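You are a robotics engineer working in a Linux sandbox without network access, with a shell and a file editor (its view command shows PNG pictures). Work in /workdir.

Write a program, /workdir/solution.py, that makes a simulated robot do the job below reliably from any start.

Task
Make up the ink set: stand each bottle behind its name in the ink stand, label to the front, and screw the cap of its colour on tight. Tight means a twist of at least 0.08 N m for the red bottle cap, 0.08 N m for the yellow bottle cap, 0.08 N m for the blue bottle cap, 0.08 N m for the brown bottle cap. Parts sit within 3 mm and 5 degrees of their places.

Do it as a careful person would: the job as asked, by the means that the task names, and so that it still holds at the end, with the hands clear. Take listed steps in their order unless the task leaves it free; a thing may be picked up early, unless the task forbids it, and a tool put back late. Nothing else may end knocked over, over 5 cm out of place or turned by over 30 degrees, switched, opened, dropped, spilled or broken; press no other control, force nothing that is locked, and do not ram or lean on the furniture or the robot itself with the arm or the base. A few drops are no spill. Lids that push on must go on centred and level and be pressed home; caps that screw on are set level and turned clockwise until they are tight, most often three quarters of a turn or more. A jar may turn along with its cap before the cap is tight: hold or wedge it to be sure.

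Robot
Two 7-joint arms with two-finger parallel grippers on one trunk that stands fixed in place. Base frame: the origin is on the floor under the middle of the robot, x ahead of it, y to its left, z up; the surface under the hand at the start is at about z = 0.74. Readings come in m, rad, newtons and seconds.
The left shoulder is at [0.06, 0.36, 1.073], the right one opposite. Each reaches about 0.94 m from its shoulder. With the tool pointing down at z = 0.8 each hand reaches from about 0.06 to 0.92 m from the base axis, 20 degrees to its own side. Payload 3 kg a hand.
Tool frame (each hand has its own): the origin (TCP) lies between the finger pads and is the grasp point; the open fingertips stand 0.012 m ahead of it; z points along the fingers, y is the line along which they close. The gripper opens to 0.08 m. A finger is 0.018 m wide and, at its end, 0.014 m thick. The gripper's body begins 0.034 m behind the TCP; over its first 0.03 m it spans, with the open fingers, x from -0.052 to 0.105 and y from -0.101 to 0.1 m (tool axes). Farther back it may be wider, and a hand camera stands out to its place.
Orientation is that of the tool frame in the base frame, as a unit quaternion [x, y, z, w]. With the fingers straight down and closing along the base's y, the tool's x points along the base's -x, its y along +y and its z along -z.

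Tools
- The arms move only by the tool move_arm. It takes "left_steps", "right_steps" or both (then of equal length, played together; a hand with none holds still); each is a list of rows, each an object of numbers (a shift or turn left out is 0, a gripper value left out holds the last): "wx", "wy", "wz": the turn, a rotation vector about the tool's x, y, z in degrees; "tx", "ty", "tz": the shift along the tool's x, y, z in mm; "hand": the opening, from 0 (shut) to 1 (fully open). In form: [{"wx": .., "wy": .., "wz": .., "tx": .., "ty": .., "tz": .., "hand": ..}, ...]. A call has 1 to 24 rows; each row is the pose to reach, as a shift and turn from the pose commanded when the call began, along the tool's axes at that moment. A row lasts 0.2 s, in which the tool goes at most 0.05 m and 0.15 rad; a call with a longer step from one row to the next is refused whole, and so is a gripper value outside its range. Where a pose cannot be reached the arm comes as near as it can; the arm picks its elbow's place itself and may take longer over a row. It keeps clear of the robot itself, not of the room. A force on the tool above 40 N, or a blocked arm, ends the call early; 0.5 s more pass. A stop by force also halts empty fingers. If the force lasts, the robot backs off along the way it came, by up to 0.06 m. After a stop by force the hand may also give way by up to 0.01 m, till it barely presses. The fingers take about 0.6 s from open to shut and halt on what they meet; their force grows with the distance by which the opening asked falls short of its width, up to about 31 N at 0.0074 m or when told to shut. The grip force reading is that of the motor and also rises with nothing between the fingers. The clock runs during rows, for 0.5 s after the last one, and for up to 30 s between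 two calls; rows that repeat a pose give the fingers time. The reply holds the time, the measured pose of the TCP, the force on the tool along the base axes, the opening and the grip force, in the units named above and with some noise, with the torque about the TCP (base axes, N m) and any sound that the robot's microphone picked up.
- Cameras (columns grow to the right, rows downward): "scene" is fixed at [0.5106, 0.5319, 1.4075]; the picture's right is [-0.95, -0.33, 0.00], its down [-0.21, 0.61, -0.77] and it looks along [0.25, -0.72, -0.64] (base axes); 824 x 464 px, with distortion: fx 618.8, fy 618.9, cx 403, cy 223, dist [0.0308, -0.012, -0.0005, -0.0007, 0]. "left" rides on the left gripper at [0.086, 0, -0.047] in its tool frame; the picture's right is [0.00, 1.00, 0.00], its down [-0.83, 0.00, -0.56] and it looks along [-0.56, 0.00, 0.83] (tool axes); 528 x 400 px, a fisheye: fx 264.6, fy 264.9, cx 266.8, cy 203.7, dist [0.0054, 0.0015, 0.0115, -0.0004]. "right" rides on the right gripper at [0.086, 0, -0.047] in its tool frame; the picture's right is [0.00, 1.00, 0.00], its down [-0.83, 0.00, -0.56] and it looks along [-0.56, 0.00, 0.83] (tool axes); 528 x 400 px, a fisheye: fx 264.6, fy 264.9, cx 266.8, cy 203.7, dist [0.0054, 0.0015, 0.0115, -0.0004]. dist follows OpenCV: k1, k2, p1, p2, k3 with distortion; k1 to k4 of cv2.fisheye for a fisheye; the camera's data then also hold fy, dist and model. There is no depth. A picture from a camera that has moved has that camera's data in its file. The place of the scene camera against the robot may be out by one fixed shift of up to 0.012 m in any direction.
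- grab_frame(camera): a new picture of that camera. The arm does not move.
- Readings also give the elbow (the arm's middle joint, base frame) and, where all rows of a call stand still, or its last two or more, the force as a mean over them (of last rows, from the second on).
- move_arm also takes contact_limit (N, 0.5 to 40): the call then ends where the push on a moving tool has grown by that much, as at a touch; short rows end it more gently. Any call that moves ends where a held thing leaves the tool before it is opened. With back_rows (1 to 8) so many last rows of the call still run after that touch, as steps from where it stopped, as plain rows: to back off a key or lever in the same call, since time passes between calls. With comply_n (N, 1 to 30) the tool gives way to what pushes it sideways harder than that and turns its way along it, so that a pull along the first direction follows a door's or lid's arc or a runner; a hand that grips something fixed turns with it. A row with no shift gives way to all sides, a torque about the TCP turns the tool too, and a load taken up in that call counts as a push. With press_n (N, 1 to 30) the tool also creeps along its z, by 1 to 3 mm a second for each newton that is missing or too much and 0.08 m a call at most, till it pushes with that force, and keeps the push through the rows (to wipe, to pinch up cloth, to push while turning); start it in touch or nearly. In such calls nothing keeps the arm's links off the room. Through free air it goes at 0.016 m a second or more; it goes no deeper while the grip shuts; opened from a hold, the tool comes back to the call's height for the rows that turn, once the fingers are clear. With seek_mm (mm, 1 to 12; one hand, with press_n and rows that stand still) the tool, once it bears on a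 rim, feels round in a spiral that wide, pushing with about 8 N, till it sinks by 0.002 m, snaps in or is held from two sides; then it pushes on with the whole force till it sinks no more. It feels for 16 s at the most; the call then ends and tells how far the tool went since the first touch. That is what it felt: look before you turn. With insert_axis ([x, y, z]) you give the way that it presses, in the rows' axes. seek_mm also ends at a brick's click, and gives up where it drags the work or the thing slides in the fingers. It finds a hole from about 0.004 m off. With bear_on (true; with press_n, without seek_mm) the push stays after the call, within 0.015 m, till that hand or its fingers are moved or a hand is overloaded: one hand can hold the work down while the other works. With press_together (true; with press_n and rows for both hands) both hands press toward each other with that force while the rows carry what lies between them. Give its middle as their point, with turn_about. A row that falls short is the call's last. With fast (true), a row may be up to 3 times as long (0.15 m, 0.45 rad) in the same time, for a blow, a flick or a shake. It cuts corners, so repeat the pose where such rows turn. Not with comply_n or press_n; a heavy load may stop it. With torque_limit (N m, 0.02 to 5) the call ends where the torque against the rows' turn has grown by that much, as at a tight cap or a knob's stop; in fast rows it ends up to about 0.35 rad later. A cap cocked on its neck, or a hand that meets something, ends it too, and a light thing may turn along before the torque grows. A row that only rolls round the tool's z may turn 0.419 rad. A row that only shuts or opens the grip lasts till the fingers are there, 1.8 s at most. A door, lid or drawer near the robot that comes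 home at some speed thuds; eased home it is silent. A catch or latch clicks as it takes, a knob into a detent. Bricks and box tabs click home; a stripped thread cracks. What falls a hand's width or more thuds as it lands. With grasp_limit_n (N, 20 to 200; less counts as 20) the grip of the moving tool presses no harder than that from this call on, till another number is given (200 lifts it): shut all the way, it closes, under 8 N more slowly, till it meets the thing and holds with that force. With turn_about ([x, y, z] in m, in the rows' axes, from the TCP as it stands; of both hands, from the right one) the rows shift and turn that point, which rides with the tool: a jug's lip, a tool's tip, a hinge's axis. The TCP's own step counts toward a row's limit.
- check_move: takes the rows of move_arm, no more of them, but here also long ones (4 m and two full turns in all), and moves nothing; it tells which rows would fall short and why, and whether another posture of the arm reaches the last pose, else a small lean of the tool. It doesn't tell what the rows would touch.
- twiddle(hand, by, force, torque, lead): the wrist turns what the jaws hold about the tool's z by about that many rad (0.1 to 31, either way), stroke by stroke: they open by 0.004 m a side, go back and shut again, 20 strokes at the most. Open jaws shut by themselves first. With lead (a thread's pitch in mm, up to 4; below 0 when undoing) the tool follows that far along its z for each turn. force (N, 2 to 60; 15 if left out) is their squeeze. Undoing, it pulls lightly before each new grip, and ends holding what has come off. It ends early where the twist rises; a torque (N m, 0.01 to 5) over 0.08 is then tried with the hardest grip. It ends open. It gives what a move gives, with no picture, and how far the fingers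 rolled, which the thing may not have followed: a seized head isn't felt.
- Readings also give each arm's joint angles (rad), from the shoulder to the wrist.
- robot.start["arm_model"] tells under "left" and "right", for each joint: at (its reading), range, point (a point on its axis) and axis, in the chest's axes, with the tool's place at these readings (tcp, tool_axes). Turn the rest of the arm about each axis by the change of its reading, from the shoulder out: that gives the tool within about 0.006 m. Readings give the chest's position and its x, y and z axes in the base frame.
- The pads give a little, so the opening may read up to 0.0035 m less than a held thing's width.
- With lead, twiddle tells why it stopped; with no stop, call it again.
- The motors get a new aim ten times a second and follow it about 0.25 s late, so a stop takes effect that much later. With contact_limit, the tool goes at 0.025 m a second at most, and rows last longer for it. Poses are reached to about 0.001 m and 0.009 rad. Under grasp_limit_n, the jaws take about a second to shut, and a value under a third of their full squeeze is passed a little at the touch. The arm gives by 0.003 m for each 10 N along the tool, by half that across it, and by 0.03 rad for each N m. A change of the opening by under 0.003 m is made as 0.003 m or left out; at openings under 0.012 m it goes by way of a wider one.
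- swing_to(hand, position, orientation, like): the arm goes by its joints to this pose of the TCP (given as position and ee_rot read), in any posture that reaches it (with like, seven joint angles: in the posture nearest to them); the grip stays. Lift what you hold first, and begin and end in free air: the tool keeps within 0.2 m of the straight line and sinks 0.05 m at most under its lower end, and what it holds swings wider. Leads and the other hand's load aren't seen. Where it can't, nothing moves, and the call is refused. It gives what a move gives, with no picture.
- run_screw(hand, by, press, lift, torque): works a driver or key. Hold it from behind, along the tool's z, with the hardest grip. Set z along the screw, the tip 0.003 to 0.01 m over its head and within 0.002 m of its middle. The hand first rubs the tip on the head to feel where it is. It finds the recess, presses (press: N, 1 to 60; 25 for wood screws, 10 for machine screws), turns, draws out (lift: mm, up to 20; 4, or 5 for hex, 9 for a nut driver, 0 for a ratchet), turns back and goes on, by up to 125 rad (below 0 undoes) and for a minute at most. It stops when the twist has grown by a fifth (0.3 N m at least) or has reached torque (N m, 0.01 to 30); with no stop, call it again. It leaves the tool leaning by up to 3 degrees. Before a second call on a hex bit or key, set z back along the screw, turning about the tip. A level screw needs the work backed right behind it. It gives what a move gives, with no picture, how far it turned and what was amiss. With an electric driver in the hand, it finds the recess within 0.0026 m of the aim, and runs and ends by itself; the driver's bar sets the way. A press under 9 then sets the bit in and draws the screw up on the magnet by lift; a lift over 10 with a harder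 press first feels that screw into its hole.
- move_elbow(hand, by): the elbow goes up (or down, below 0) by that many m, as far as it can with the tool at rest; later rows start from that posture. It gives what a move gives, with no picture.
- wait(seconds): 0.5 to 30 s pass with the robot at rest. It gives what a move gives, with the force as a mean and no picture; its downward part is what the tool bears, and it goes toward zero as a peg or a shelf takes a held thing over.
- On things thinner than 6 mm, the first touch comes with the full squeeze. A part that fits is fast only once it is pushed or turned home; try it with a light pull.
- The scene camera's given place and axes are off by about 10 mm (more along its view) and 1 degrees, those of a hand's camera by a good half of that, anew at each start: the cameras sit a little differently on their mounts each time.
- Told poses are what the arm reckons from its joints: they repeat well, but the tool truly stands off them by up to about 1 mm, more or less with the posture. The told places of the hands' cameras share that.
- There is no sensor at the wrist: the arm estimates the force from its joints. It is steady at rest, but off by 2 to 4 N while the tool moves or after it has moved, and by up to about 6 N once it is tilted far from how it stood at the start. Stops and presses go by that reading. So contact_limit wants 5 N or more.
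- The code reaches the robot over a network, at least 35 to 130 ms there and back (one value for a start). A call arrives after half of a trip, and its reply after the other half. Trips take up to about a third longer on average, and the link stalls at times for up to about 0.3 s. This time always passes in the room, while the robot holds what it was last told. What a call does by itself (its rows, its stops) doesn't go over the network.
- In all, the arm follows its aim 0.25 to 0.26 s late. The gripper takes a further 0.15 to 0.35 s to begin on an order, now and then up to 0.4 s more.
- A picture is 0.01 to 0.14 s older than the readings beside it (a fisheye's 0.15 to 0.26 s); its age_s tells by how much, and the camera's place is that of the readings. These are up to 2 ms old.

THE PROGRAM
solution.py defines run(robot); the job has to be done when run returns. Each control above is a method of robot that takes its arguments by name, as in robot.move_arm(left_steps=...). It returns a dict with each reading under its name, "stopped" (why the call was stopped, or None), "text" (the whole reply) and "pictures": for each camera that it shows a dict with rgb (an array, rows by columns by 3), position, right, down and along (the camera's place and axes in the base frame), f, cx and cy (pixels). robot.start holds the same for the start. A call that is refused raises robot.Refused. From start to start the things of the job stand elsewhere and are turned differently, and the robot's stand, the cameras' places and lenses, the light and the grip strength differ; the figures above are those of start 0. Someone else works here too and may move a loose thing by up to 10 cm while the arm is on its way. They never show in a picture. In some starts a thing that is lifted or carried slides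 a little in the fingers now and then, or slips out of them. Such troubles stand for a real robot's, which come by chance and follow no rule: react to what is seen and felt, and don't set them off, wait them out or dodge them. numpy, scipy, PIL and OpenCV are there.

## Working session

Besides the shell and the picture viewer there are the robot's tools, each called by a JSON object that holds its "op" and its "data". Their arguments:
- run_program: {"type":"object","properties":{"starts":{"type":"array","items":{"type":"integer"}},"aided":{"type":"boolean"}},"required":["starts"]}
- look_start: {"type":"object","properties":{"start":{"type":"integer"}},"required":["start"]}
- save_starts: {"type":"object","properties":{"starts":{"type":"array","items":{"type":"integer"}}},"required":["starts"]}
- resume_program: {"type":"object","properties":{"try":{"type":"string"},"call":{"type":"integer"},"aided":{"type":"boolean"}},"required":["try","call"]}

Start 0 reads:
t: 0.0
left_position: [0.5456, 0.1208, 1.0155]
left_ee_rot: [0.0, 1.0, 0.0, 0.0]
left_ft_force: [0.0, 0.0, 0.0]
left_wrist_torque: [0.0, 0.0, 0.0]
left_opening: 0.08
left_grasp_force: 0.1
left_joint angles: [0.375, 0.042, 0.082, 2.166, -0.003, 0.934, 0.461]
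left_elbow: [0.1459, 0.319, 1.3849]
right_position: [0.5315, -0.3211, 1.0548]
right_ee_rot: [0.0, 1.0, 0.0, 0.0]
right_ft_force: [0.0, 0.0, 0.0]
right_wrist_torque: [0.0, 0.0, 0.0]
right_opening: 0.08
right_grasp_force: 0.0
right_joint angles: [0.002, -0.204, 0.079, 2.344, 0.019, 1.002, 0.068]
right_elbow: [0.0761, -0.3538, 1.3991]
chest position: [-0.0001, -0.0001, 1.0729]
chest axes: [[1.0, 0.0, 0.0], [0.0, 1.0, 0.0], [0.0, 0.0, 1.0]]
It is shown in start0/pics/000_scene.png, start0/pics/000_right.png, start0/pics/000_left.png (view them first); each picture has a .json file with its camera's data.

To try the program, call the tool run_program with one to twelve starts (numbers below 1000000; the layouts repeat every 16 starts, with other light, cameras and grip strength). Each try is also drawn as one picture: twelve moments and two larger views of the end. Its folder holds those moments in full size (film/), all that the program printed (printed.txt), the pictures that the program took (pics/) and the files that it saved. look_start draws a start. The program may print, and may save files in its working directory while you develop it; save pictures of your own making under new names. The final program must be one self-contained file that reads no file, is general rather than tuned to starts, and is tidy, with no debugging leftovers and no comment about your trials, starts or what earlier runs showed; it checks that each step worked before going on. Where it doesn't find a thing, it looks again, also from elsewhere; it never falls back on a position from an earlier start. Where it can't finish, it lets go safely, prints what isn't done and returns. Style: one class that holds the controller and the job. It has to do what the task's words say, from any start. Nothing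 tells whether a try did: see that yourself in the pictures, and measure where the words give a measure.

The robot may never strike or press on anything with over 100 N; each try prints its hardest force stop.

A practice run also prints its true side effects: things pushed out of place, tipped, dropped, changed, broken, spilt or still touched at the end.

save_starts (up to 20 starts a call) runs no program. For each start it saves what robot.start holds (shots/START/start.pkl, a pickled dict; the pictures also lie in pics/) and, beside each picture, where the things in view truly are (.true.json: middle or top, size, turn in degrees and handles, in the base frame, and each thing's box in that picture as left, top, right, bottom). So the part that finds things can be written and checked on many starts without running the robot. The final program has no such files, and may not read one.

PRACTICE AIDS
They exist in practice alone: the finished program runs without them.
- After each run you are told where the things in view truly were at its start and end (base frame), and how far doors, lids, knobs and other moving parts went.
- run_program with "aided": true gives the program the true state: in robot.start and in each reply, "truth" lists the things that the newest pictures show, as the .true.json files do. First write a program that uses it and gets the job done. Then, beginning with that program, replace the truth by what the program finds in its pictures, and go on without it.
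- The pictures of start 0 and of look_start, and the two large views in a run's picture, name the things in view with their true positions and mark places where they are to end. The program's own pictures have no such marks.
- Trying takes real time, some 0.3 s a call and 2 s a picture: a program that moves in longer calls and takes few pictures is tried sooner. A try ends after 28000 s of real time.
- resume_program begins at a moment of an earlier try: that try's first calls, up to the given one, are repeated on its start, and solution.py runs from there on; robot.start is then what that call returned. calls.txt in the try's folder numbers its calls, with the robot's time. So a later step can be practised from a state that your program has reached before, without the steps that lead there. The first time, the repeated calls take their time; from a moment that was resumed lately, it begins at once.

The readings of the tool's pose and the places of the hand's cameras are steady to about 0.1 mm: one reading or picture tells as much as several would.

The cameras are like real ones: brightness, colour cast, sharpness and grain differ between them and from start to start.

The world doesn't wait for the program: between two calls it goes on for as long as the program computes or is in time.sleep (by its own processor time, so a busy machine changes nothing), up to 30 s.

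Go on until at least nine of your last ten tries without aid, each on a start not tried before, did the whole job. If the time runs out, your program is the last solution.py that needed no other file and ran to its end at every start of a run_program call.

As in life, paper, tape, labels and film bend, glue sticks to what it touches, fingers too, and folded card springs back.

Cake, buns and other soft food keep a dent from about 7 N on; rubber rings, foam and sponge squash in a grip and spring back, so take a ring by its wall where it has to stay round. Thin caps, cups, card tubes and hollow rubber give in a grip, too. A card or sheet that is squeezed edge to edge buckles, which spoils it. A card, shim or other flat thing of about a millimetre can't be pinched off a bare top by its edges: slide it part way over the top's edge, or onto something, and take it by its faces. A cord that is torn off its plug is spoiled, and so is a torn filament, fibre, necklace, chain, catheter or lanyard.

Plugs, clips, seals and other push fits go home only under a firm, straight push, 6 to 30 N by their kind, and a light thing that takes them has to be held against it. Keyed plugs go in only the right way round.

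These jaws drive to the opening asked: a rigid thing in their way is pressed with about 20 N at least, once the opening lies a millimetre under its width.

```bash
cd /workdir; ls -laR . | head -50; cat start0/pics/*.json; nproc; free -g; python3 -c "import cv2, scipy, numpy; print(cv2.__version__, scipy.__version__, numpy.__version__)"; pip list 2>/dev/null
```

```text
.:
total 16
drwxr-xr-x  4 agent agent 4096 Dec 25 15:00 .
drwxr-xr-x 22 root  root  4096 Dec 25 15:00 ..
drwxr-xr-x  2 agent agent 4096 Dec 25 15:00 pics
drwxr-xr-x  3 agent agent 4096 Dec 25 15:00 start0

./pics:
total 8
drwxr-xr-x 2 agent agent 4096 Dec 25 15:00 .
drwxr-xr-x 4 agent agent 4096 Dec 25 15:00 ..

./start0:
total 12
drwxr-xr-x 3 agent agent 4096 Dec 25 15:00 .
drwxr-xr-x 4 agent agent 4096 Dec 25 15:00 ..
drwxr-xr-x 2 agent agent 4096 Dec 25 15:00 pics

./start0/pics:
total 1208
drwxr-xr-x 2 agent agent   4096 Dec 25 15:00 .
drwxr-xr-x 3 agent agent   4096 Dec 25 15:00 ..
-rw-r--r-- 1 agent agent    270 Jan  1  1970 000_left.json
-rw-r--r-- 1 agent agent 321516 Jan  1  1970 000_left.png
-rw-r--r-- 1 agent agent    270 Jan  1  1970 000_right.json
-rw-r--r-- 1 agent agent 301198 Jan  1  1970 000_right.png
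-rw-r--r-- 1 agent agent    278 Jan  1  1970 000_scene.json
-rw-r--r-- 1 agent agent 587242 Jan  1  1970 000_scene.png
{"position": [0.4601, 0.1211, 1.0624], "right": [0.0004, 1.0, 0.0004], "down": [0.8275, -0.0005, 0.5615], "along": [0.5615, 0.0001, -0.8275], "f": 264.6, "cx": 266.8, "cy": 203.7, "fy": 264.9, "dist": [0.0054, 0.0015, 0.0115, -0.0004], "model": "fisheye", "age_s": 0.24}{"position": [0.4457, -0.3205, 1.103], "right": [0.0001, 1.0, 0.0004], "down": [0.8268, -0.0004, 0.5625], "along": [0.5625, 0.0003, -0.8268], "f": 264.6, "cx": 266.8, "cy": 203.7, "fy": 264.9, "dist": [0.0054, 0.0015, 0.0115, -0.0004], "model": "fisheye", "age_s": 0.22}{"position": [0.5106, 0.5319, 1.4075], "right": [-0.9454, -0.3258, 0.0], "down": [-0.2097, 0.6085, -0.7654], "along": [0.2494, -0.7236, -0.6436], "f": 618.8, "cx": 403.0, "cy": 223.0, "fy": 618.9, "dist": [0.0308, -0.012, -0.0005, -0.0007, 0], "model": "radial", "age_s": 0.086}2
               total        used        free      shared  buff/cache   available
Mem:               3           0           3           0           0           3
Swap:              0           0           0
4.12.0 1.16.1 2.3.5
```

View /workdir/start0/pics/000_scene.png

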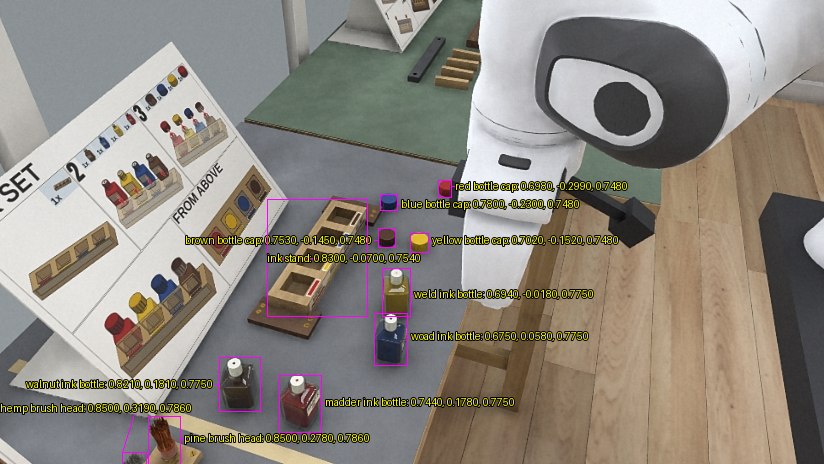

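View /workdir/start0/pics/000_right.png

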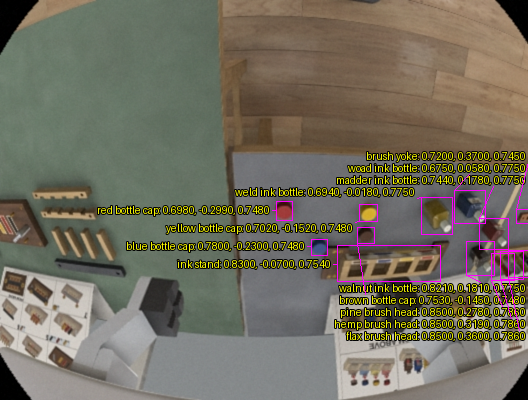

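View /workdir/start0/pics/000_left.png

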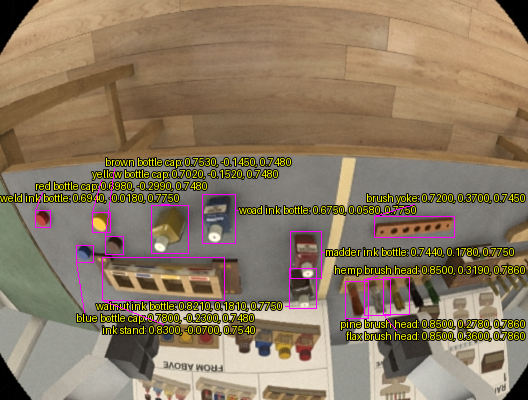

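{"op": "save_starts", "data": {"starts": [0,1,2,3,4,5,6,7,8,9,10,11,12,13,14,15]}}

```text
shots/0: start.pkl, pics/000_scene.true.json, pics/000_right.true.json, pics/000_left.true.json
shots/1: start.pkl, pics/000_scene.true.json, pics/000_right.true.json, pics/000_left.true.json
shots/2: start.pkl, pics/000_scene.true.json, pics/000_right.true.json, pics/000_left.true.json
shots/3: start.pkl, pics/000_scene.true.json, pics/000_right.true.json, pics/000_left.true.json
shots/4: start.pkl, pics/000_scene.true.json, pics/000_right.true.json, pics/000_left.true.json
shots/5: start.pkl, pics/000_scene.true.json, pics/000_right.true.json, pics/000_left.true.json
shots/6: start.pkl, pics/000_scene.true.json, pics/000_right.true.json, pics/000_left.true.json
shots/7: start.pkl, pics/000_scene.true.json, pics/000_right.true.json, pics/000_left.true.json
shots/8: start.pkl, pics/000_scene.true.json, pics/000_right.true.json, pics/000_left.true.json
shots/9: start.pkl, pics/000_scene.true.json, pics/000_right.true.json, pics/000_left.true.json
shots/10: start.pkl, pics/000_scene.true.json, pics/000_right.true.json, pics/000_left.true.json
shots/11: start.pkl, pics/000_scene.true.json, pics/000_right.true.json, pics/000_left.true.json
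shots/12: start.pkl, pics/000_scene.true.json, pics/000_right.true.json, pics/000_left.true.json
shots/13: start.pkl, pics/000_scene.true.json, pics/000_right.true.json, pics/000_left.true.json
shots/14: start.pkl, pics/000_scene.true.json, pics/000_right.true.json, pics/000_left.true.json
shots/15: start.pkl, pics/000_scene.true.json, pics/000_right.true.json, pics/000_left.true.json
```

```bash
cd /workdir; ls shots/0 shots/0/pics; cat shots/0/pics/000_scene.true.json; echo; python3 -c "
import pickle
d=pickle.load(open('shots/0/start.pkl','rb'))
for k,v in d.items():
    if k!='pictures': print(k, v)
for k,v in d['pictures'].items():
    print(k, {a:(b if a!='rgb' else b.shape) for a,b in v.items()})
"
```

```text
shots/0:
pics
start.pkl

shots/0/pics:
000_left.json
000_left.png
000_left.true.json
000_right.json
000_right.png
000_right.true.json
000_scene.json
000_scene.png
000_scene.true.json
{"time_s": 0.0, "things": [{"name": "madder ink bottle", "centre": [0.744, 0.178, 0.775], "size": [0.036, 0.036, 0.07], "yaw": -94.0, "tilt": 0, "foot_top_z": [0.74, 0.81], "box": [279, 375, 321, 432]}, {"name": "weld ink bottle", "centre": [0.694, -0.018, 0.775], "size": [0.036, 0.036, 0.07], "yaw": 112.0, "tilt": 0, "foot_top_z": [0.74, 0.81], "box": [382, 268, 410, 316]}, {"name": "woad ink bottle", "centre": [0.675, 0.058, 0.775], "size": [0.036, 0.036, 0.07], "yaw": -84.0, "tilt": 0, "foot_top_z": [0.74, 0.81], "box": [374, 313, 407, 365]}, {"name": "walnut ink bottle", "centre": [0.821, 0.181, 0.775], "size": [0.036, 0.036, 0.07], "yaw": 19.0, "tilt": 0, "foot_top_z": [0.74, 0.81], "box": [219, 357, 260, 411]}, {"name": "red bottle cap", "centre": [0.698, -0.299, 0.748], "size": [0.028, 0.028, 0.016], "yaw": -114.0, "tilt": 0, "foot_top_z": [0.74, 0.756], "box": [438, 180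, 451, 197]}, {"name": "yellow bottle cap", "centre": [0.702, -0.152, 0.748], "size": [0.028, 0.028, 0.016], "yaw": 76.0, "tilt": 0, "foot_top_z": [0.74, 0.756], "box": [410, 233, 428, 252]}, {"name": "blue bottle cap", "centre": [0.78, -0.23, 0.748], "size": [0.028, 0.028, 0.016], "yaw": -58.0, "tilt": 0, "foot_top_z": [0.74, 0.756], "box": [380, 194, 397, 210]}, {"name": "brown bottle cap", "centre": [0.753, -0.145, 0.748], "size": [0.028, 0.028, 0.016], "yaw": -75.0, "tilt": 0, "foot_top_z": [0.74, 0.756], "box": [378, 228, 395, 247]}, {"name": "brush yoke", "centre": [0.72, 0.37, 0.745], "size": [0.152, 0.022, 0.01], "yaw": -87.0, "tilt": 0, "foot_top_z": [0.74, 0.75]}, {"name": "pine brush head", "centre": [0.85, 0.278, 0.786], "size": [0.019, 0.019, 0.068], "yaw": -90.0, "tilt": 0, "foot_top_z": [0.752, 0.82], "box": [148, 416, 180, 465]}, {"name": "hemp brush head", "centre": [0.85, 0.319, 0.786], "size": [0.019, 0.019, 0.068], "yaw": -90.0, "tilt": 0, "foot_top_z": [0.752, 0.82], "box": [122, 452, 146, 467]}, {"name": "ink stand", "centre": [0.83, -0.07, 0.754], "size": [0.222, 0.06, 0.028], "yaw": -90.0, "tilt": 0, "foot_top_z": [0.74, 0.768], "box": [267, 199, 367, 316]}, {"name": "flax brush head", "centre": [0.85, 0.36, 0.786], "size": [0.019, 0.019, 0.068], "yaw": -90.0, "tilt": 0, "foot_top_z": [0.752, 0.82]}]}
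stopped None
text t: 0.0
left_position: [0.5456, 0.1208, 1.0155]
left_ee_rot: [0.0, 1.0, 0.0, 0.0]
left_ft_force: [0.0, 0.0, 0.0]
left_wrist_torque: [0.0, 0.0, 0.0]
left_opening: 0.08
left_grasp_force: 0.1
left_joint angles: [0.375, 0.042, 0.082, 2.166, -0.003, 0.934, 0.461]
left_elbow: [0.1459, 0.319, 1.3849]
right_position: [0.5315, -0.3211, 1.0548]
right_ee_rot: [0.0, 1.0, 0.0, 0.0]
right_ft_force: [0.0, 0.0, 0.0]
right_wrist_torque: [0.0, 0.0, 0.0]
right_opening: 0.08
right_grasp_force: 0.0
right_joint angles: [0.002, -0.204, 0.079, 2.344, 0.019, 1.002, 0.068]
right_elbow: [0.0761, -0.3538, 1.3991]
chest position: [-0.0001, -0.0001, 1.0729]
chest axes: [[1.0, 0.0, 0.0], [0.0, 1.0, 0.0], [0.0, 0.0, 1.0]]
t 0.0
left_position [0.5456, 0.1208, 1.0155]
left_ee_rot [0.0, 1.0, 0.0, 0.0]
left_ft_force [0.0, 0.0, 0.0]
left_wrist_torque [0.0, 0.0, 0.0]
left_opening 0.08
left_grasp_force 0.1
left_joint angles [0.375, 0.042, 0.082, 2.166, -0.003, 0.934, 0.461]
left_elbow [0.1459, 0.319, 1.3849]
right_position [0.5315, -0.3211, 1.0548]
right_ee_rot [0.0, 1.0, 0.0, 0.0]
right_ft_force [0.0, 0.0, 0.0]
right_wrist_torque [0.0, 0.0, 0.0]
right_opening 0.08
right_grasp_force 0.0
right_joint angles [0.002, -0.204, 0.079, 2.344, 0.019, 1.002, 0.068]
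right_elbow [0.0761, -0.3538, 1.3991]
chest position [-0.0001, -0.0001, 1.0729]
chest axes [[1.0, 0.0, 0.0], [0.0, 1.0, 0.0], [0.0, 0.0, 1.0]]
arm_model {'left': {'at': [0.37577, 0.04259, 0.08203, 2.16665, -0.00419, 0.93323, 0.46007], 'range': [[-2.86234, 2.86234], [-1.72788, 1.72788], [-2.86234, 2.86234], [0.10472, 3.03687], [-2.86234, 2.86234], [-0.57596, 3.12414], [-3.64774, 2.07694]], 'point': [[0.06, 0.36, 0.0], [0.06, 0.36, 0.0], [0.0725, 0.3551, 0.3157], [0.1464, 0.3186, 0.3122], [0.4669, 0.1601, 0.1497], [0.4669, 0.1601, 0.1497], [0.5457, 0.121, 0.0426]], 'axis': [[0.0, 0.0, -1.0], [0.367, 0.9302, 0.0], [-0.0396, 0.0156, -0.9991], [0.442, 0.897, -0.0035], [-0.7195, 0.3568, 0.5958], [0.4442, 0.8959, -0.0001], [0.0007, -0.0002, 1.0]], 'slides': [False, False, False, False, False, False, False], 'tcp': [0.5456, 0.121, -0.0574], 'tool_axes': [[-1.0, 0.0002, 0.0007], [0.0002, 1.0, 0.0002], [-0.0007, 0.0002, -1.0]]}, 'right': {'at': [0.00122, -0.20473, 0.07819, 2.34345, 0.01937, 1.00182, 0.0672], 'range': [[-2.86234, 2.86234], [-1.72788, 1.72788], [-2.86234, 2.86234], [0.10472, 3.03687], [-2.86234, 2.86234], [-0.57596, 3.12414], [-3.64774, 2.07694]], 'point': [[0.06, -0.36, 0.0], [0.06, -0.36, 0.0], [-0.0042, -0.3601, 0.3094], [0.0763, -0.3535, 0.3261], [0.4434, -0.3271, 0.1889], [0.4434, -0.3271, 0.1889], [0.5312, -0.3211, 0.082]], 'axis': [[0.0, 0.0, 1.0], [-0.0013, 1.0, 0.0], [-0.2032, -0.0003, 0.9791], [-0.0777, 0.9968, -0.0159], [0.8408, 0.057, -0.5383], [-0.0674, 0.9977, 0.0004], [0.0005, 0.0004, -1.0]], 'slides': [False, False, False, False, False, False, False], 'tcp': [0.5313, -0.3211, -0.018], 'tool_axes': [[-1.0, -0.0002, -0.0005], [-0.0002, 1.0, 0.0004], [0.0005, 0.0004, -1.0]]}}
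scene {'position': array([0.5106, 0.5319, 1.4075]), 'right': array([-0.9454, -0.3258,  0.    ]), 'down': array([-0.2097,  0.6085, -0.7654]), 'along': array([ 0.2494, -0.7236, -0.6436]), 'f': 618.8, 'cx': 403.0, 'cy': 223.0, 'fy': 618.9, 'dist': array([ 0.0308, -0.012 , -0.0005, -0.0007,  0.    ]), 'model': 'radial', 'age_s': 0.086, 'rgb': (464, 824, 3)}
right {'position': array([ 0.4457, -0.3205,  1.103 ]), 'right': array([1.e-04, 1.e+00, 4.e-04]), 'down': array([ 8.268e-01, -4.000e-04,  5.625e-01]), 'along': array([ 5.625e-01,  3.000e-04, -8.268e-01]), 'f': 264.6, 'cx': 266.8, 'cy': 203.7, 'fy': 264.9, 'dist': array([ 0.0054,  0.0015,  0.0115, -0.0004]), 'model': 'fisheye', 'age_s': 0.22, 'rgb': (400, 528, 3)}
left {'position': array([0.4601, 0.1211, 1.0624]), 'right': array([4.e-04, 1.e+00, 4.e-04]), 'down': array([ 8.275e-01, -5.000e-04,  5.615e-01]), 'along': array([ 5.615e-01,  1.000e-04, -8.275e-01]), 'f': 264.6, 'cx': 266.8, 'cy': 203.7, 'fy': 264.9, 'dist': array([ 0.0054,  0.0015,  0.0115, -0.0004]), 'model': 'fisheye', 'age_s': 0.24, 'rgb': (400, 528, 3)}
```

```bash
cd /workdir; cat > show_truth.py <<'E'
import json,pickle,glob
for s in range(16):
    th={}
    for f in glob.glob(f'shots/{s}/pics/*.true.json'):
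        for t in json.load(open(f))['things']: th[t['name']]=t
    d=pickle.load(open(f'shots/{s}/start.pkl','rb'))
    print('--',s,d['left_position'],d['right_position'],d['chest position'], d['pictures']['scene']['position'],d['pictures']['scene']['along'])
    for n,t in sorted(th.items()):
        if 'ink' in n or 'cap' in n:
            print('   ',n,t['centre'],t['size'],t['yaw'],t['tilt'])
    print('    others:',[(n,t['centre'][:2]) for n,t in th.items() if not('ink' in n or 'cap' in n)])
E
python3 show_truth.py
python3 -c "
from PIL import Image
W=Image.new('RGB',(824*2,464*4))
for k in range(2):
  for i in range(8):
    W.paste(Image.open(f'shots/{i+8*k}/pics/000_scene.png'),(824*(i%2),464*(i//2)))
  W.save(f'pics/m_scene{k}.png')
"
```

```text
-- 0 [0.5456, 0.1208, 1.0155] [0.5315, -0.3211, 1.0548] [-0.0001, -0.0001, 1.0729] [0.5106 0.5319 1.4075] [ 0.2494 -0.7236 -0.6436]
    blue bottle cap [0.78, -0.23, 0.748] [0.028, 0.028, 0.016] -58.0 0
    brown bottle cap [0.753, -0.145, 0.748] [0.028, 0.028, 0.016] -75.0 0
    ink stand [0.83, -0.07, 0.754] [0.222, 0.06, 0.028] -90.0 0
    madder ink bottle [0.744, 0.178, 0.775] [0.036, 0.036, 0.07] -94.0 0
    red bottle cap [0.698, -0.299, 0.748] [0.028, 0.028, 0.016] -114.0 0
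    walnut ink bottle [0.821, 0.181, 0.775] [0.036, 0.036, 0.07] 19.0 0
    weld ink bottle [0.694, -0.018, 0.775] [0.036, 0.036, 0.07] 112.0 0
    woad ink bottle [0.675, 0.058, 0.775] [0.036, 0.036, 0.07] -84.0 0
    yellow bottle cap [0.702, -0.152, 0.748] [0.028, 0.028, 0.016] 76.0 0
    others: [('brush yoke', [0.72, 0.37]), ('pine brush head', [0.85, 0.278]), ('hemp brush head', [0.85, 0.319]), ('flax brush head', [0.85, 0.36])]
-- 1 [0.6009, 0.2305, 1.0793] [0.441, -0.2717, 1.0793] [-0.0, 0.0, 1.0728] [ 0.2773 -0.0202  1.6459] [ 0.3489  0.0158 -0.937 ]
    blue bottle cap [0.709, -0.253, 0.748] [0.028, 0.028, 0.016] -107.0 0
    brown bottle cap [0.661, -0.208, 0.748] [0.028, 0.028, 0.016] -91.0 0
    madder ink bottle [0.656, 0.204, 0.775] [0.036, 0.036, 0.07] -70.0 0
    red bottle cap [0.55, -0.242, 0.748] [0.028, 0.028, 0.016] -66.0 0
    walnut ink bottle [0.712, 0.109, 0.775] [0.036, 0.036, 0.07] -77.0 0
    weld ink bottle [0.659, 0.025, 0.775] [0.036, 0.036, 0.07] -104.0 0
    woad ink bottle [0.635, 0.119, 0.775] [0.036, 0.036, 0.07] -73.0 0
    yellow bottle cap [0.622, -0.162, 0.748] [0.028, 0.028, 0.016] -98.0 0
    others: [('pine brush head', [0.75, 0.278]), ('hemp brush head', [0.75, 0.319]), ('flax brush head', [0.75, 0.36]), ('brush yoke', [0.62, 0.37]), ('heather brush head', [0.75, 0.401]), ('rush brush head', [0.75, 0.442])]
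-- 2 [0.4938, 0.289, 1.013] [0.5691, -0.2609, 1.0065] [0.0, 0.0002, 1.0731] [0.4994 0.4753 1.5605] [ 0.221  -0.5099 -0.8313]
    blue bottle cap [0.822, -0.197, 0.748] [0.028, 0.028, 0.016] -55.0 0
    brown bottle cap [0.741, -0.054, 0.748] [0.028, 0.028, 0.016] -122.0 0
    madder ink bottle [0.769, 0.318, 0.775] [0.036, 0.036, 0.07] -75.0 0
    red bottle cap [0.664, -0.126, 0.748] [0.028, 0.028, 0.016] -110.0 0
    walnut ink bottle [0.67, 0.167, 0.775] [0.036, 0.036, 0.07] -23.0 0
    weld ink bottle [0.738, 0.098, 0.775] [0.036, 0.036, 0.07] 107.0 0
    woad ink bottle [0.647, 0.09, 0.775] [0.036, 0.036, 0.07] -112.0 0
    yellow bottle cap [0.671, 0.001, 0.748] [0.028, 0.028, 0.016] 108.0 0
    others: [('brush yoke', [0.72, 0.47]), ('pine brush head', [0.85, 0.378]), ('hemp brush head', [0.85, 0.419])]
-- 3 [0.4674, 0.2403, 1.0049] [0.5719, -0.1705, 1.0563] [0.0001, -0.0001, 1.0728] [-0.0908  1.5417  2.1205] [ 0.3449 -0.7225 -0.5992]
    blue bottle cap [0.621, -0.212, 0.748] [0.028, 0.028, 0.016] 28.0 0
    brown bottle cap [0.695, -0.067, 0.748] [0.028, 0.028, 0.016] 133.0 0
    ink stand [0.78, 0.03, 0.754] [0.222, 0.06, 0.028] -90.0 0
    madder ink bottle [0.627, 0.294, 0.775] [0.036, 0.036, 0.07] 61.0 0
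    red bottle cap [0.592, -0.136, 0.748] [0.028, 0.028, 0.016] -122.0 0
    walnut ink bottle [0.792, 0.208, 0.775] [0.036, 0.036, 0.07] -83.0 0
    weld ink bottle [0.664, 0.088, 0.775] [0.036, 0.036, 0.07] -2.0 0
    woad ink bottle [0.696, 0.241, 0.775] [0.036, 0.036, 0.07] -74.0 0
    yellow bottle cap [0.614, 0.032, 0.748] [0.028, 0.028, 0.016] -63.0 0
    others: [('brush yoke', [0.67, 0.47]), ('pine brush head', [0.8, 0.378]), ('hemp brush head', [0.8, 0.419])]
-- 4 [0.466, 0.2387, 1.0532] [0.524, -0.1083, 1.0219] [-0.0001, -0.0002, 1.073] [0.433  0.5956 1.5242] [ 0.285  -0.5583 -0.7792]
    blue bottle cap [0.755, -0.117, 0.748] [0.028, 0.028, 0.016] -41.0 0
    brown bottle cap [0.691, 0.008, 0.748] [0.028, 0.028, 0.016] -58.0 0
    ink stand [0.78, 0.13, 0.754] [0.222, 0.06, 0.028] -90.0 0
    madder ink bottle [0.605, 0.349, 0.775] [0.036, 0.036, 0.07] -76.0 0
    red bottle cap [0.62, -0.06, 0.748] [0.028, 0.028, 0.016] -63.0 0
    walnut ink bottle [0.803, 0.372, 0.775] [0.036, 0.036, 0.07] -100.0 0
    weld ink bottle [0.616, 0.178, 0.775] [0.036, 0.036, 0.07] -154.0 0
    woad ink bottle [0.671, 0.283, 0.775] [0.036, 0.036, 0.07] 68.0 0
    yellow bottle cap [0.612, 0.05, 0.748] [0.028, 0.028, 0.016] -112.0 0
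    others: []
-- 5 [0.4731, 0.245, 1.0672] [0.6407, -0.2657, 1.0004] [-0.0001, 0.0001, 1.073] [0.482  0.6621 1.3707] [ 0.1695 -0.7877 -0.5923]
    blue bottle cap [0.761, -0.201, 0.748] [0.028, 0.028, 0.016] -146.0 0
    brown bottle cap [0.616, -0.12, 0.748] [0.028, 0.028, 0.016] -62.0 0
    ink set leaflet [0.96, -0.007, 0.873] [0.42, 0.193, 0.265] -101.0 0
    ink stand [0.78, 0.03, 0.754] [0.222, 0.06, 0.028] -90.0 0
    madder ink bottle [0.595, 0.221, 0.775] [0.036, 0.036, 0.07] -78.0 0
    red bottle cap [0.678, -0.217, 0.748] [0.028, 0.028, 0.016] -115.0 0
    walnut ink bottle [0.766, 0.24, 0.775] [0.036, 0.036, 0.07] -70.0 0
    weld ink bottle [0.64, 0.018, 0.775] [0.036, 0.036, 0.07] 90.0 0
    woad ink bottle [0.616, 0.125, 0.775] [0.036, 0.036, 0.07] -85.0 0
    yellow bottle cap [0.715, -0.096, 0.748] [0.028, 0.028, 0.016] -152.0 0
    others: [('mould divider', [0.74, -0.612]), ('brush yoke', [0.67, 0.47]), ('grooved cheek', [0.61, -0.635]), ('pine brush head', [0.8, 0.378])]
-- 6 [0.5591, 0.2627, 1.019] [0.652, -0.2051, 1.0211] [0.0001, 0.0001, 1.0729] [ 0.2021 -0.8553  1.5274] [ 0.337   0.7546 -0.5631]
    blue bottle cap [0.561, -0.149, 0.748] [0.028, 0.028, 0.016] -42.0 0
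    brown bottle cap [0.631, -0.157, 0.748] [0.028, 0.028, 0.016] -88.0 0
    ink set leaflet [0.898, -0.025, 0.873] [0.42, 0.193, 0.265] -85.0 0
    ink stand [0.73, 0.03, 0.754] [0.222, 0.06, 0.028] -90.0 0
    madder ink bottle [0.64, 0.274, 0.775] [0.036, 0.036, 0.07] -63.0 0
    red bottle cap [0.728, -0.161, 0.748] [0.028, 0.028, 0.016] 138.0 0
    walnut ink bottle [0.618, 0.152, 0.775] [0.036, 0.036, 0.07] -63.0 0
    weld ink bottle [0.63, 0.062, 0.775] [0.036, 0.036, 0.07] 86.0 0
    woad ink bottle [0.555, 0.076, 0.775] [0.036, 0.036, 0.07] -57.0 0
    yellow bottle cap [0.603, -0.01, 0.748] [0.028, 0.028, 0.016] -32.0 0
    others: [('pine brush head', [0.75, 0.378]), ('hemp brush head', [0.75, 0.419]), ('brush yoke', [0.62, 0.47]), ('flax brush head', [0.75, 0.46]), ('heather brush head', [0.75, 0.501]), ('rush brush head', [0.75, 0.542])]
-- 7 [0.4767, 0.2126, 1.0516] [0.6163, -0.224, 1.008] [0.0, 0.0, 1.073] [0.4786 0.5176 1.5126] [ 0.325  -0.5762 -0.7499]
    blue bottle cap [0.793, -0.23, 0.748] [0.028, 0.028, 0.016] 31.0 0
    brown bottle cap [0.677, -0.169, 0.748] [0.028, 0.028, 0.016] -114.0 0
    ink stand [0.83, 0.03, 0.754] [0.222, 0.06, 0.028] -90.0 0
    madder ink bottle [0.771, 0.314, 0.775] [0.036, 0.036, 0.07] -107.0 0
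    red bottle cap [0.799, -0.156, 0.748] [0.028, 0.028, 0.016] 117.0 0
    walnut ink bottle [0.842, 0.288, 0.775] [0.036, 0.036, 0.07] -31.0 0
    weld ink bottle [0.738, 0.083, 0.775] [0.036, 0.036, 0.07] -97.0 0
    woad ink bottle [0.684, 0.223, 0.775] [0.036, 0.036, 0.07] -108.0 0
    yellow bottle cap [0.736, -0.069, 0.748] [0.028, 0.028, 0.016] 17.0 0
    others: []
-- 8 [0.5864, 0.3087, 1.0532] [0.6623, -0.2108, 1.0196] [-0.0001, -0.0, 1.073] [0.1814 1.2784 1.7615] [ 0.3052 -0.7656 -0.5663]
    blue bottle cap [0.817, -0.133, 0.748] [0.028, 0.028, 0.016] -107.0 0
    brown bottle cap [0.645, -0.066, 0.748] [0.028, 0.028, 0.016] -60.0 0
    ink stand [0.78, 0.08, 0.754] [0.222, 0.06, 0.028] -90.0 0
    madder ink bottle [0.601, 0.28, 0.775] [0.036, 0.036, 0.07] -64.0 0
    red bottle cap [0.674, -0.158, 0.748] [0.028, 0.028, 0.016] -79.0 0
    walnut ink bottle [0.678, 0.302, 0.775] [0.036, 0.036, 0.07] -113.0 0
    weld ink bottle [0.619, 0.035, 0.775] [0.036, 0.036, 0.07] -90.0 0
    woad ink bottle [0.707, 0.153, 0.775] [0.036, 0.036, 0.07] -158.0 0
    yellow bottle cap [0.697, 0.017, 0.748] [0.028, 0.028, 0.016] 152.0 0
    others: [('pine brush head', [0.8, 0.428]), ('hemp brush head', [0.8, 0.469]), ('brush yoke', [0.67, 0.52]), ('flax brush head', [0.8, 0.51]), ('mould divider', [0.74, -0.515]), ('heather brush head', [0.8, 0.551]), ('rush brush head', [0.8, 0.592])]
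-- 9 [0.561, 0.2297, 1.0351] [0.5879, -0.275, 1.0711] [-0.0001, -0.0, 1.073] [ 0.3069 -0.0144  1.684 ] [ 0.3059 -0.0172 -0.9519]
    blue bottle cap [0.691, -0.271, 0.748] [0.028, 0.028, 0.016] -46.0 0
    brown bottle cap [0.57, -0.108, 0.748] [0.028, 0.028, 0.016] -76.0 0
    ink stand [0.73, -0.02, 0.754] [0.222, 0.06, 0.028] -90.0 0
    madder ink bottle [0.738, 0.264, 0.775] [0.036, 0.036, 0.07] 104.0 0
    red bottle cap [0.54, -0.23, 0.748] [0.028, 0.028, 0.016] -81.0 0
    walnut ink bottle [0.729, 0.185, 0.775] [0.036, 0.036, 0.07] -138.0 0
    weld ink bottle [0.594, 0.071, 0.775] [0.036, 0.036, 0.07] -171.0 0
    woad ink bottle [0.586, 0.157, 0.775] [0.036, 0.036, 0.07] -71.0 0
    yellow bottle cap [0.622, -0.065, 0.748] [0.028, 0.028, 0.016] 94.0 0
    others: [('pine brush head', [0.75, 0.328]), ('hemp brush head', [0.75, 0.369]), ('brush yoke', [0.62, 0.42]), ('flax brush head', [0.75, 0.41]), ('heather brush head', [0.75, 0.451]), ('rush brush head', [0.75, 0.492])]
-- 10 [0.5992, 0.3119, 1.005] [0.5479, -0.2135, 1.0266] [0.0001, 0.0, 1.073] [0.4142 0.207  1.6868] [ 0.2699 -0.2843 -0.92  ]
    blue bottle cap [0.752, -0.259, 0.748] [0.028, 0.028, 0.016] -95.0 0
    brown bottle cap [0.644, -0.218, 0.748] [0.028, 0.028, 0.016] -64.0 0
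    ink stand [0.78, -0.02, 0.754] [0.222, 0.06, 0.028] -90.0 0
    madder ink bottle [0.735, 0.281, 0.775] [0.036, 0.036, 0.07] -71.0 0
    red bottle cap [0.6, -0.161, 0.748] [0.028, 0.028, 0.016] -115.0 0
    walnut ink bottle [0.82, 0.231, 0.775] [0.036, 0.036, 0.07] -90.0 0
    weld ink bottle [0.674, -0.01, 0.775] [0.036, 0.036, 0.07] -103.0 0
    woad ink bottle [0.65, 0.148, 0.775] [0.036, 0.036, 0.07] 40.0 0
    yellow bottle cap [0.692, -0.146, 0.748] [0.028, 0.028, 0.016] 71.0 0
    others: [('brush yoke', [0.67, 0.42]), ('pine brush head', [0.8, 0.328]), ('hemp brush head', [0.8, 0.369]), ('flax brush head', [0.8, 0.41]), ('heather brush head', [0.8, 0.451]), ('rush brush head', [0.8, 0.492])]
-- 11 [0.551, 0.3105, 1.0086] [0.5126, -0.1771, 1.0502] [0.0, -0.0001, 1.0728] [ 0.4426 -0.0672  1.6717] [ 0.2311  0.2248 -0.9466]
    blue bottle cap [0.721, -0.121, 0.748] [0.028, 0.028, 0.016] -122.0 0
    brown bottle cap [0.627, -0.022, 0.748] [0.028, 0.028, 0.016] -94.0 0
    ink stand [0.78, 0.08, 0.754] [0.222, 0.06, 0.028] -90.0 0
    madder ink bottle [0.692, 0.36, 0.775] [0.036, 0.036, 0.07] -110.0 0
    red bottle cap [0.64, -0.197, 0.748] [0.028, 0.028, 0.016] -86.0 0
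    walnut ink bottle [0.724, 0.25, 0.775] [0.036, 0.036, 0.07] -108.0 0
    weld ink bottle [0.7, 0.142, 0.775] [0.036, 0.036, 0.07] 102.0 0
    woad ink bottle [0.66, 0.254, 0.775] [0.036, 0.036, 0.07] -92.0 0
    yellow bottle cap [0.665, 0.038, 0.748] [0.028, 0.028, 0.016] -65.0 0
    others: [('pine brush head', [0.8, 0.428]), ('brush yoke', [0.67, 0.52]), ('hemp brush head', [0.8, 0.469]), ('flax brush head', [0.8, 0.51]), ('heather brush head', [0.8, 0.551]), ('rush brush head', [0.8, 0.592])]
-- 12 [0.589, 0.2359, 1.0562] [0.5654, -0.2033, 1.0695] [-0.0001, -0.0001, 1.073] [0.4944 0.065  1.6857] [ 0.2679 -0.0379 -0.9627]
    blue bottle cap [0.702, -0.061, 0.748] [0.028, 0.028, 0.016] -105.0 0
    brown bottle cap [0.809, -0.09, 0.748] [0.028, 0.028, 0.016] -110.0 0
    madder ink bottle [0.72, 0.286, 0.775] [0.036, 0.036, 0.07] -82.0 0
    red bottle cap [0.698, -0.221, 0.748] [0.028, 0.028, 0.016] -116.0 0
    walnut ink bottle [0.82, 0.186, 0.775] [0.036, 0.036, 0.07] -58.0 0
    weld ink bottle [0.784, 0.037, 0.775] [0.036, 0.036, 0.07] 145.0 0
    woad ink bottle [0.706, 0.167, 0.775] [0.036, 0.036, 0.07] 29.0 0
    yellow bottle cap [0.825, -0.143, 0.748] [0.028, 0.028, 0.016] -105.0 0
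    others: [('brush yoke', [0.77, 0.47]), ('pine brush head', [0.9, 0.378]), ('hemp brush head', [0.9, 0.419])]
-- 13 [0.5942, 0.3157, 1.0395] [0.6166, -0.2349, 1.04] [0.0, 0.0, 1.0729] [ 0.3824 -0.021   1.6957] [ 0.1689  0.1622 -0.9722]
    blue bottle cap [0.659, -0.038, 0.748] [0.028, 0.028, 0.016] -119.0 0
    brown bottle cap [0.561, -0.094, 0.748] [0.028, 0.028, 0.016] -116.0 0
    ink stand [0.73, 0.08, 0.754] [0.222, 0.06, 0.028] -90.0 0
    madder ink bottle [0.605, 0.345, 0.775] [0.036, 0.036, 0.07] 37.0 0
    red bottle cap [0.629, -0.177, 0.748] [0.028, 0.028, 0.016] -53.0 0
    walnut ink bottle [0.734, 0.272, 0.775] [0.036, 0.036, 0.07] -108.0 0
    weld ink bottle [0.55, 0.034, 0.775] [0.036, 0.036, 0.07] -122.0 0
    woad ink bottle [0.631, 0.199, 0.775] [0.036, 0.036, 0.07] -122.0 0
    yellow bottle cap [0.627, 0.054, 0.748] [0.028, 0.028, 0.016] 144.0 0
    others: [('pine brush head', [0.75, 0.428]), ('hemp brush head', [0.75, 0.469]), ('flax brush head', [0.75, 0.51]), ('brush yoke', [0.62, 0.52]), ('heather brush head', [0.75, 0.551]), ('rush brush head', [0.75, 0.592]), ('mould divider', [0.69, -0.515])]
-- 14 [0.6232, 0.2575, 0.9999] [0.5357, -0.3139, 1.0372] [-0.0, -0.0002, 1.073] [-0.1397 -1.5481  2.0322] [ 0.3772  0.7325 -0.5667]
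    blue bottle cap [0.65, -0.161, 0.748] [0.028, 0.028, 0.016] 116.0 0
    brown bottle cap [0.702, -0.299, 0.748] [0.028, 0.028, 0.016] -114.0 0
    ink stand [0.78, -0.07, 0.754] [0.222, 0.06, 0.028] -90.0 0
    madder ink bottle [0.653, 0.148, 0.775] [0.036, 0.036, 0.07] -67.0 0
    red bottle cap [0.621, -0.232, 0.748] [0.028, 0.028, 0.016] 45.0 0
    walnut ink bottle [0.751, 0.16, 0.775] [0.036, 0.036, 0.07] -98.0 0
    weld ink bottle [0.667, -0.013, 0.775] [0.036, 0.036, 0.07] -16.0 0
    woad ink bottle [0.711, 0.051, 0.775] [0.036, 0.036, 0.07] -68.0 0
    yellow bottle cap [0.709, -0.091, 0.748] [0.028, 0.028, 0.016] -24.0 0
    others: [('pine brush head', [0.8, 0.278]), ('hemp brush head', [0.8, 0.319]), ('brush yoke', [0.67, 0.37]), ('flax brush head', [0.8, 0.36]), ('heather brush head', [0.8, 0.401]), ('rush brush head', [0.8, 0.442])]
-- 15 [0.5135, 0.2898, 1.0724] [0.589, -0.1889, 0.993] [0.0, -0.0001, 1.073] [0.4541 0.1413 1.6885] [ 0.2403 -0.1209 -0.9631]
    blue bottle cap [0.714, -0.09, 0.748] [0.028, 0.028, 0.016] -50.0 0
    brown bottle cap [0.737, -0.174, 0.748] [0.028, 0.028, 0.016] -125.0 0
    ink stand [0.78, 0.03, 0.754] [0.222, 0.06, 0.028] -90.0 0
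    madder ink bottle [0.702, 0.283, 0.775] [0.036, 0.036, 0.07] -79.0 0
    red bottle cap [0.598, -0.081, 0.748] [0.028, 0.028, 0.016] -87.0 0
    walnut ink bottle [0.758, 0.215, 0.775] [0.036, 0.036, 0.07] -85.0 0
    weld ink bottle [0.668, -0.006, 0.775] [0.036, 0.036, 0.07] -117.0 0
    woad ink bottle [0.693, 0.126, 0.775] [0.036, 0.036, 0.07] -90.0 0
    yellow bottle cap [0.603, -0.014, 0.748] [0.028, 0.028, 0.016] 153.0 0
    others: [('brush yoke', [0.67, 0.47]), ('pine brush head', [0.8, 0.378]), ('hemp brush head', [0.8, 0.419]), ('flax brush head', [0.8, 0.46])]
```

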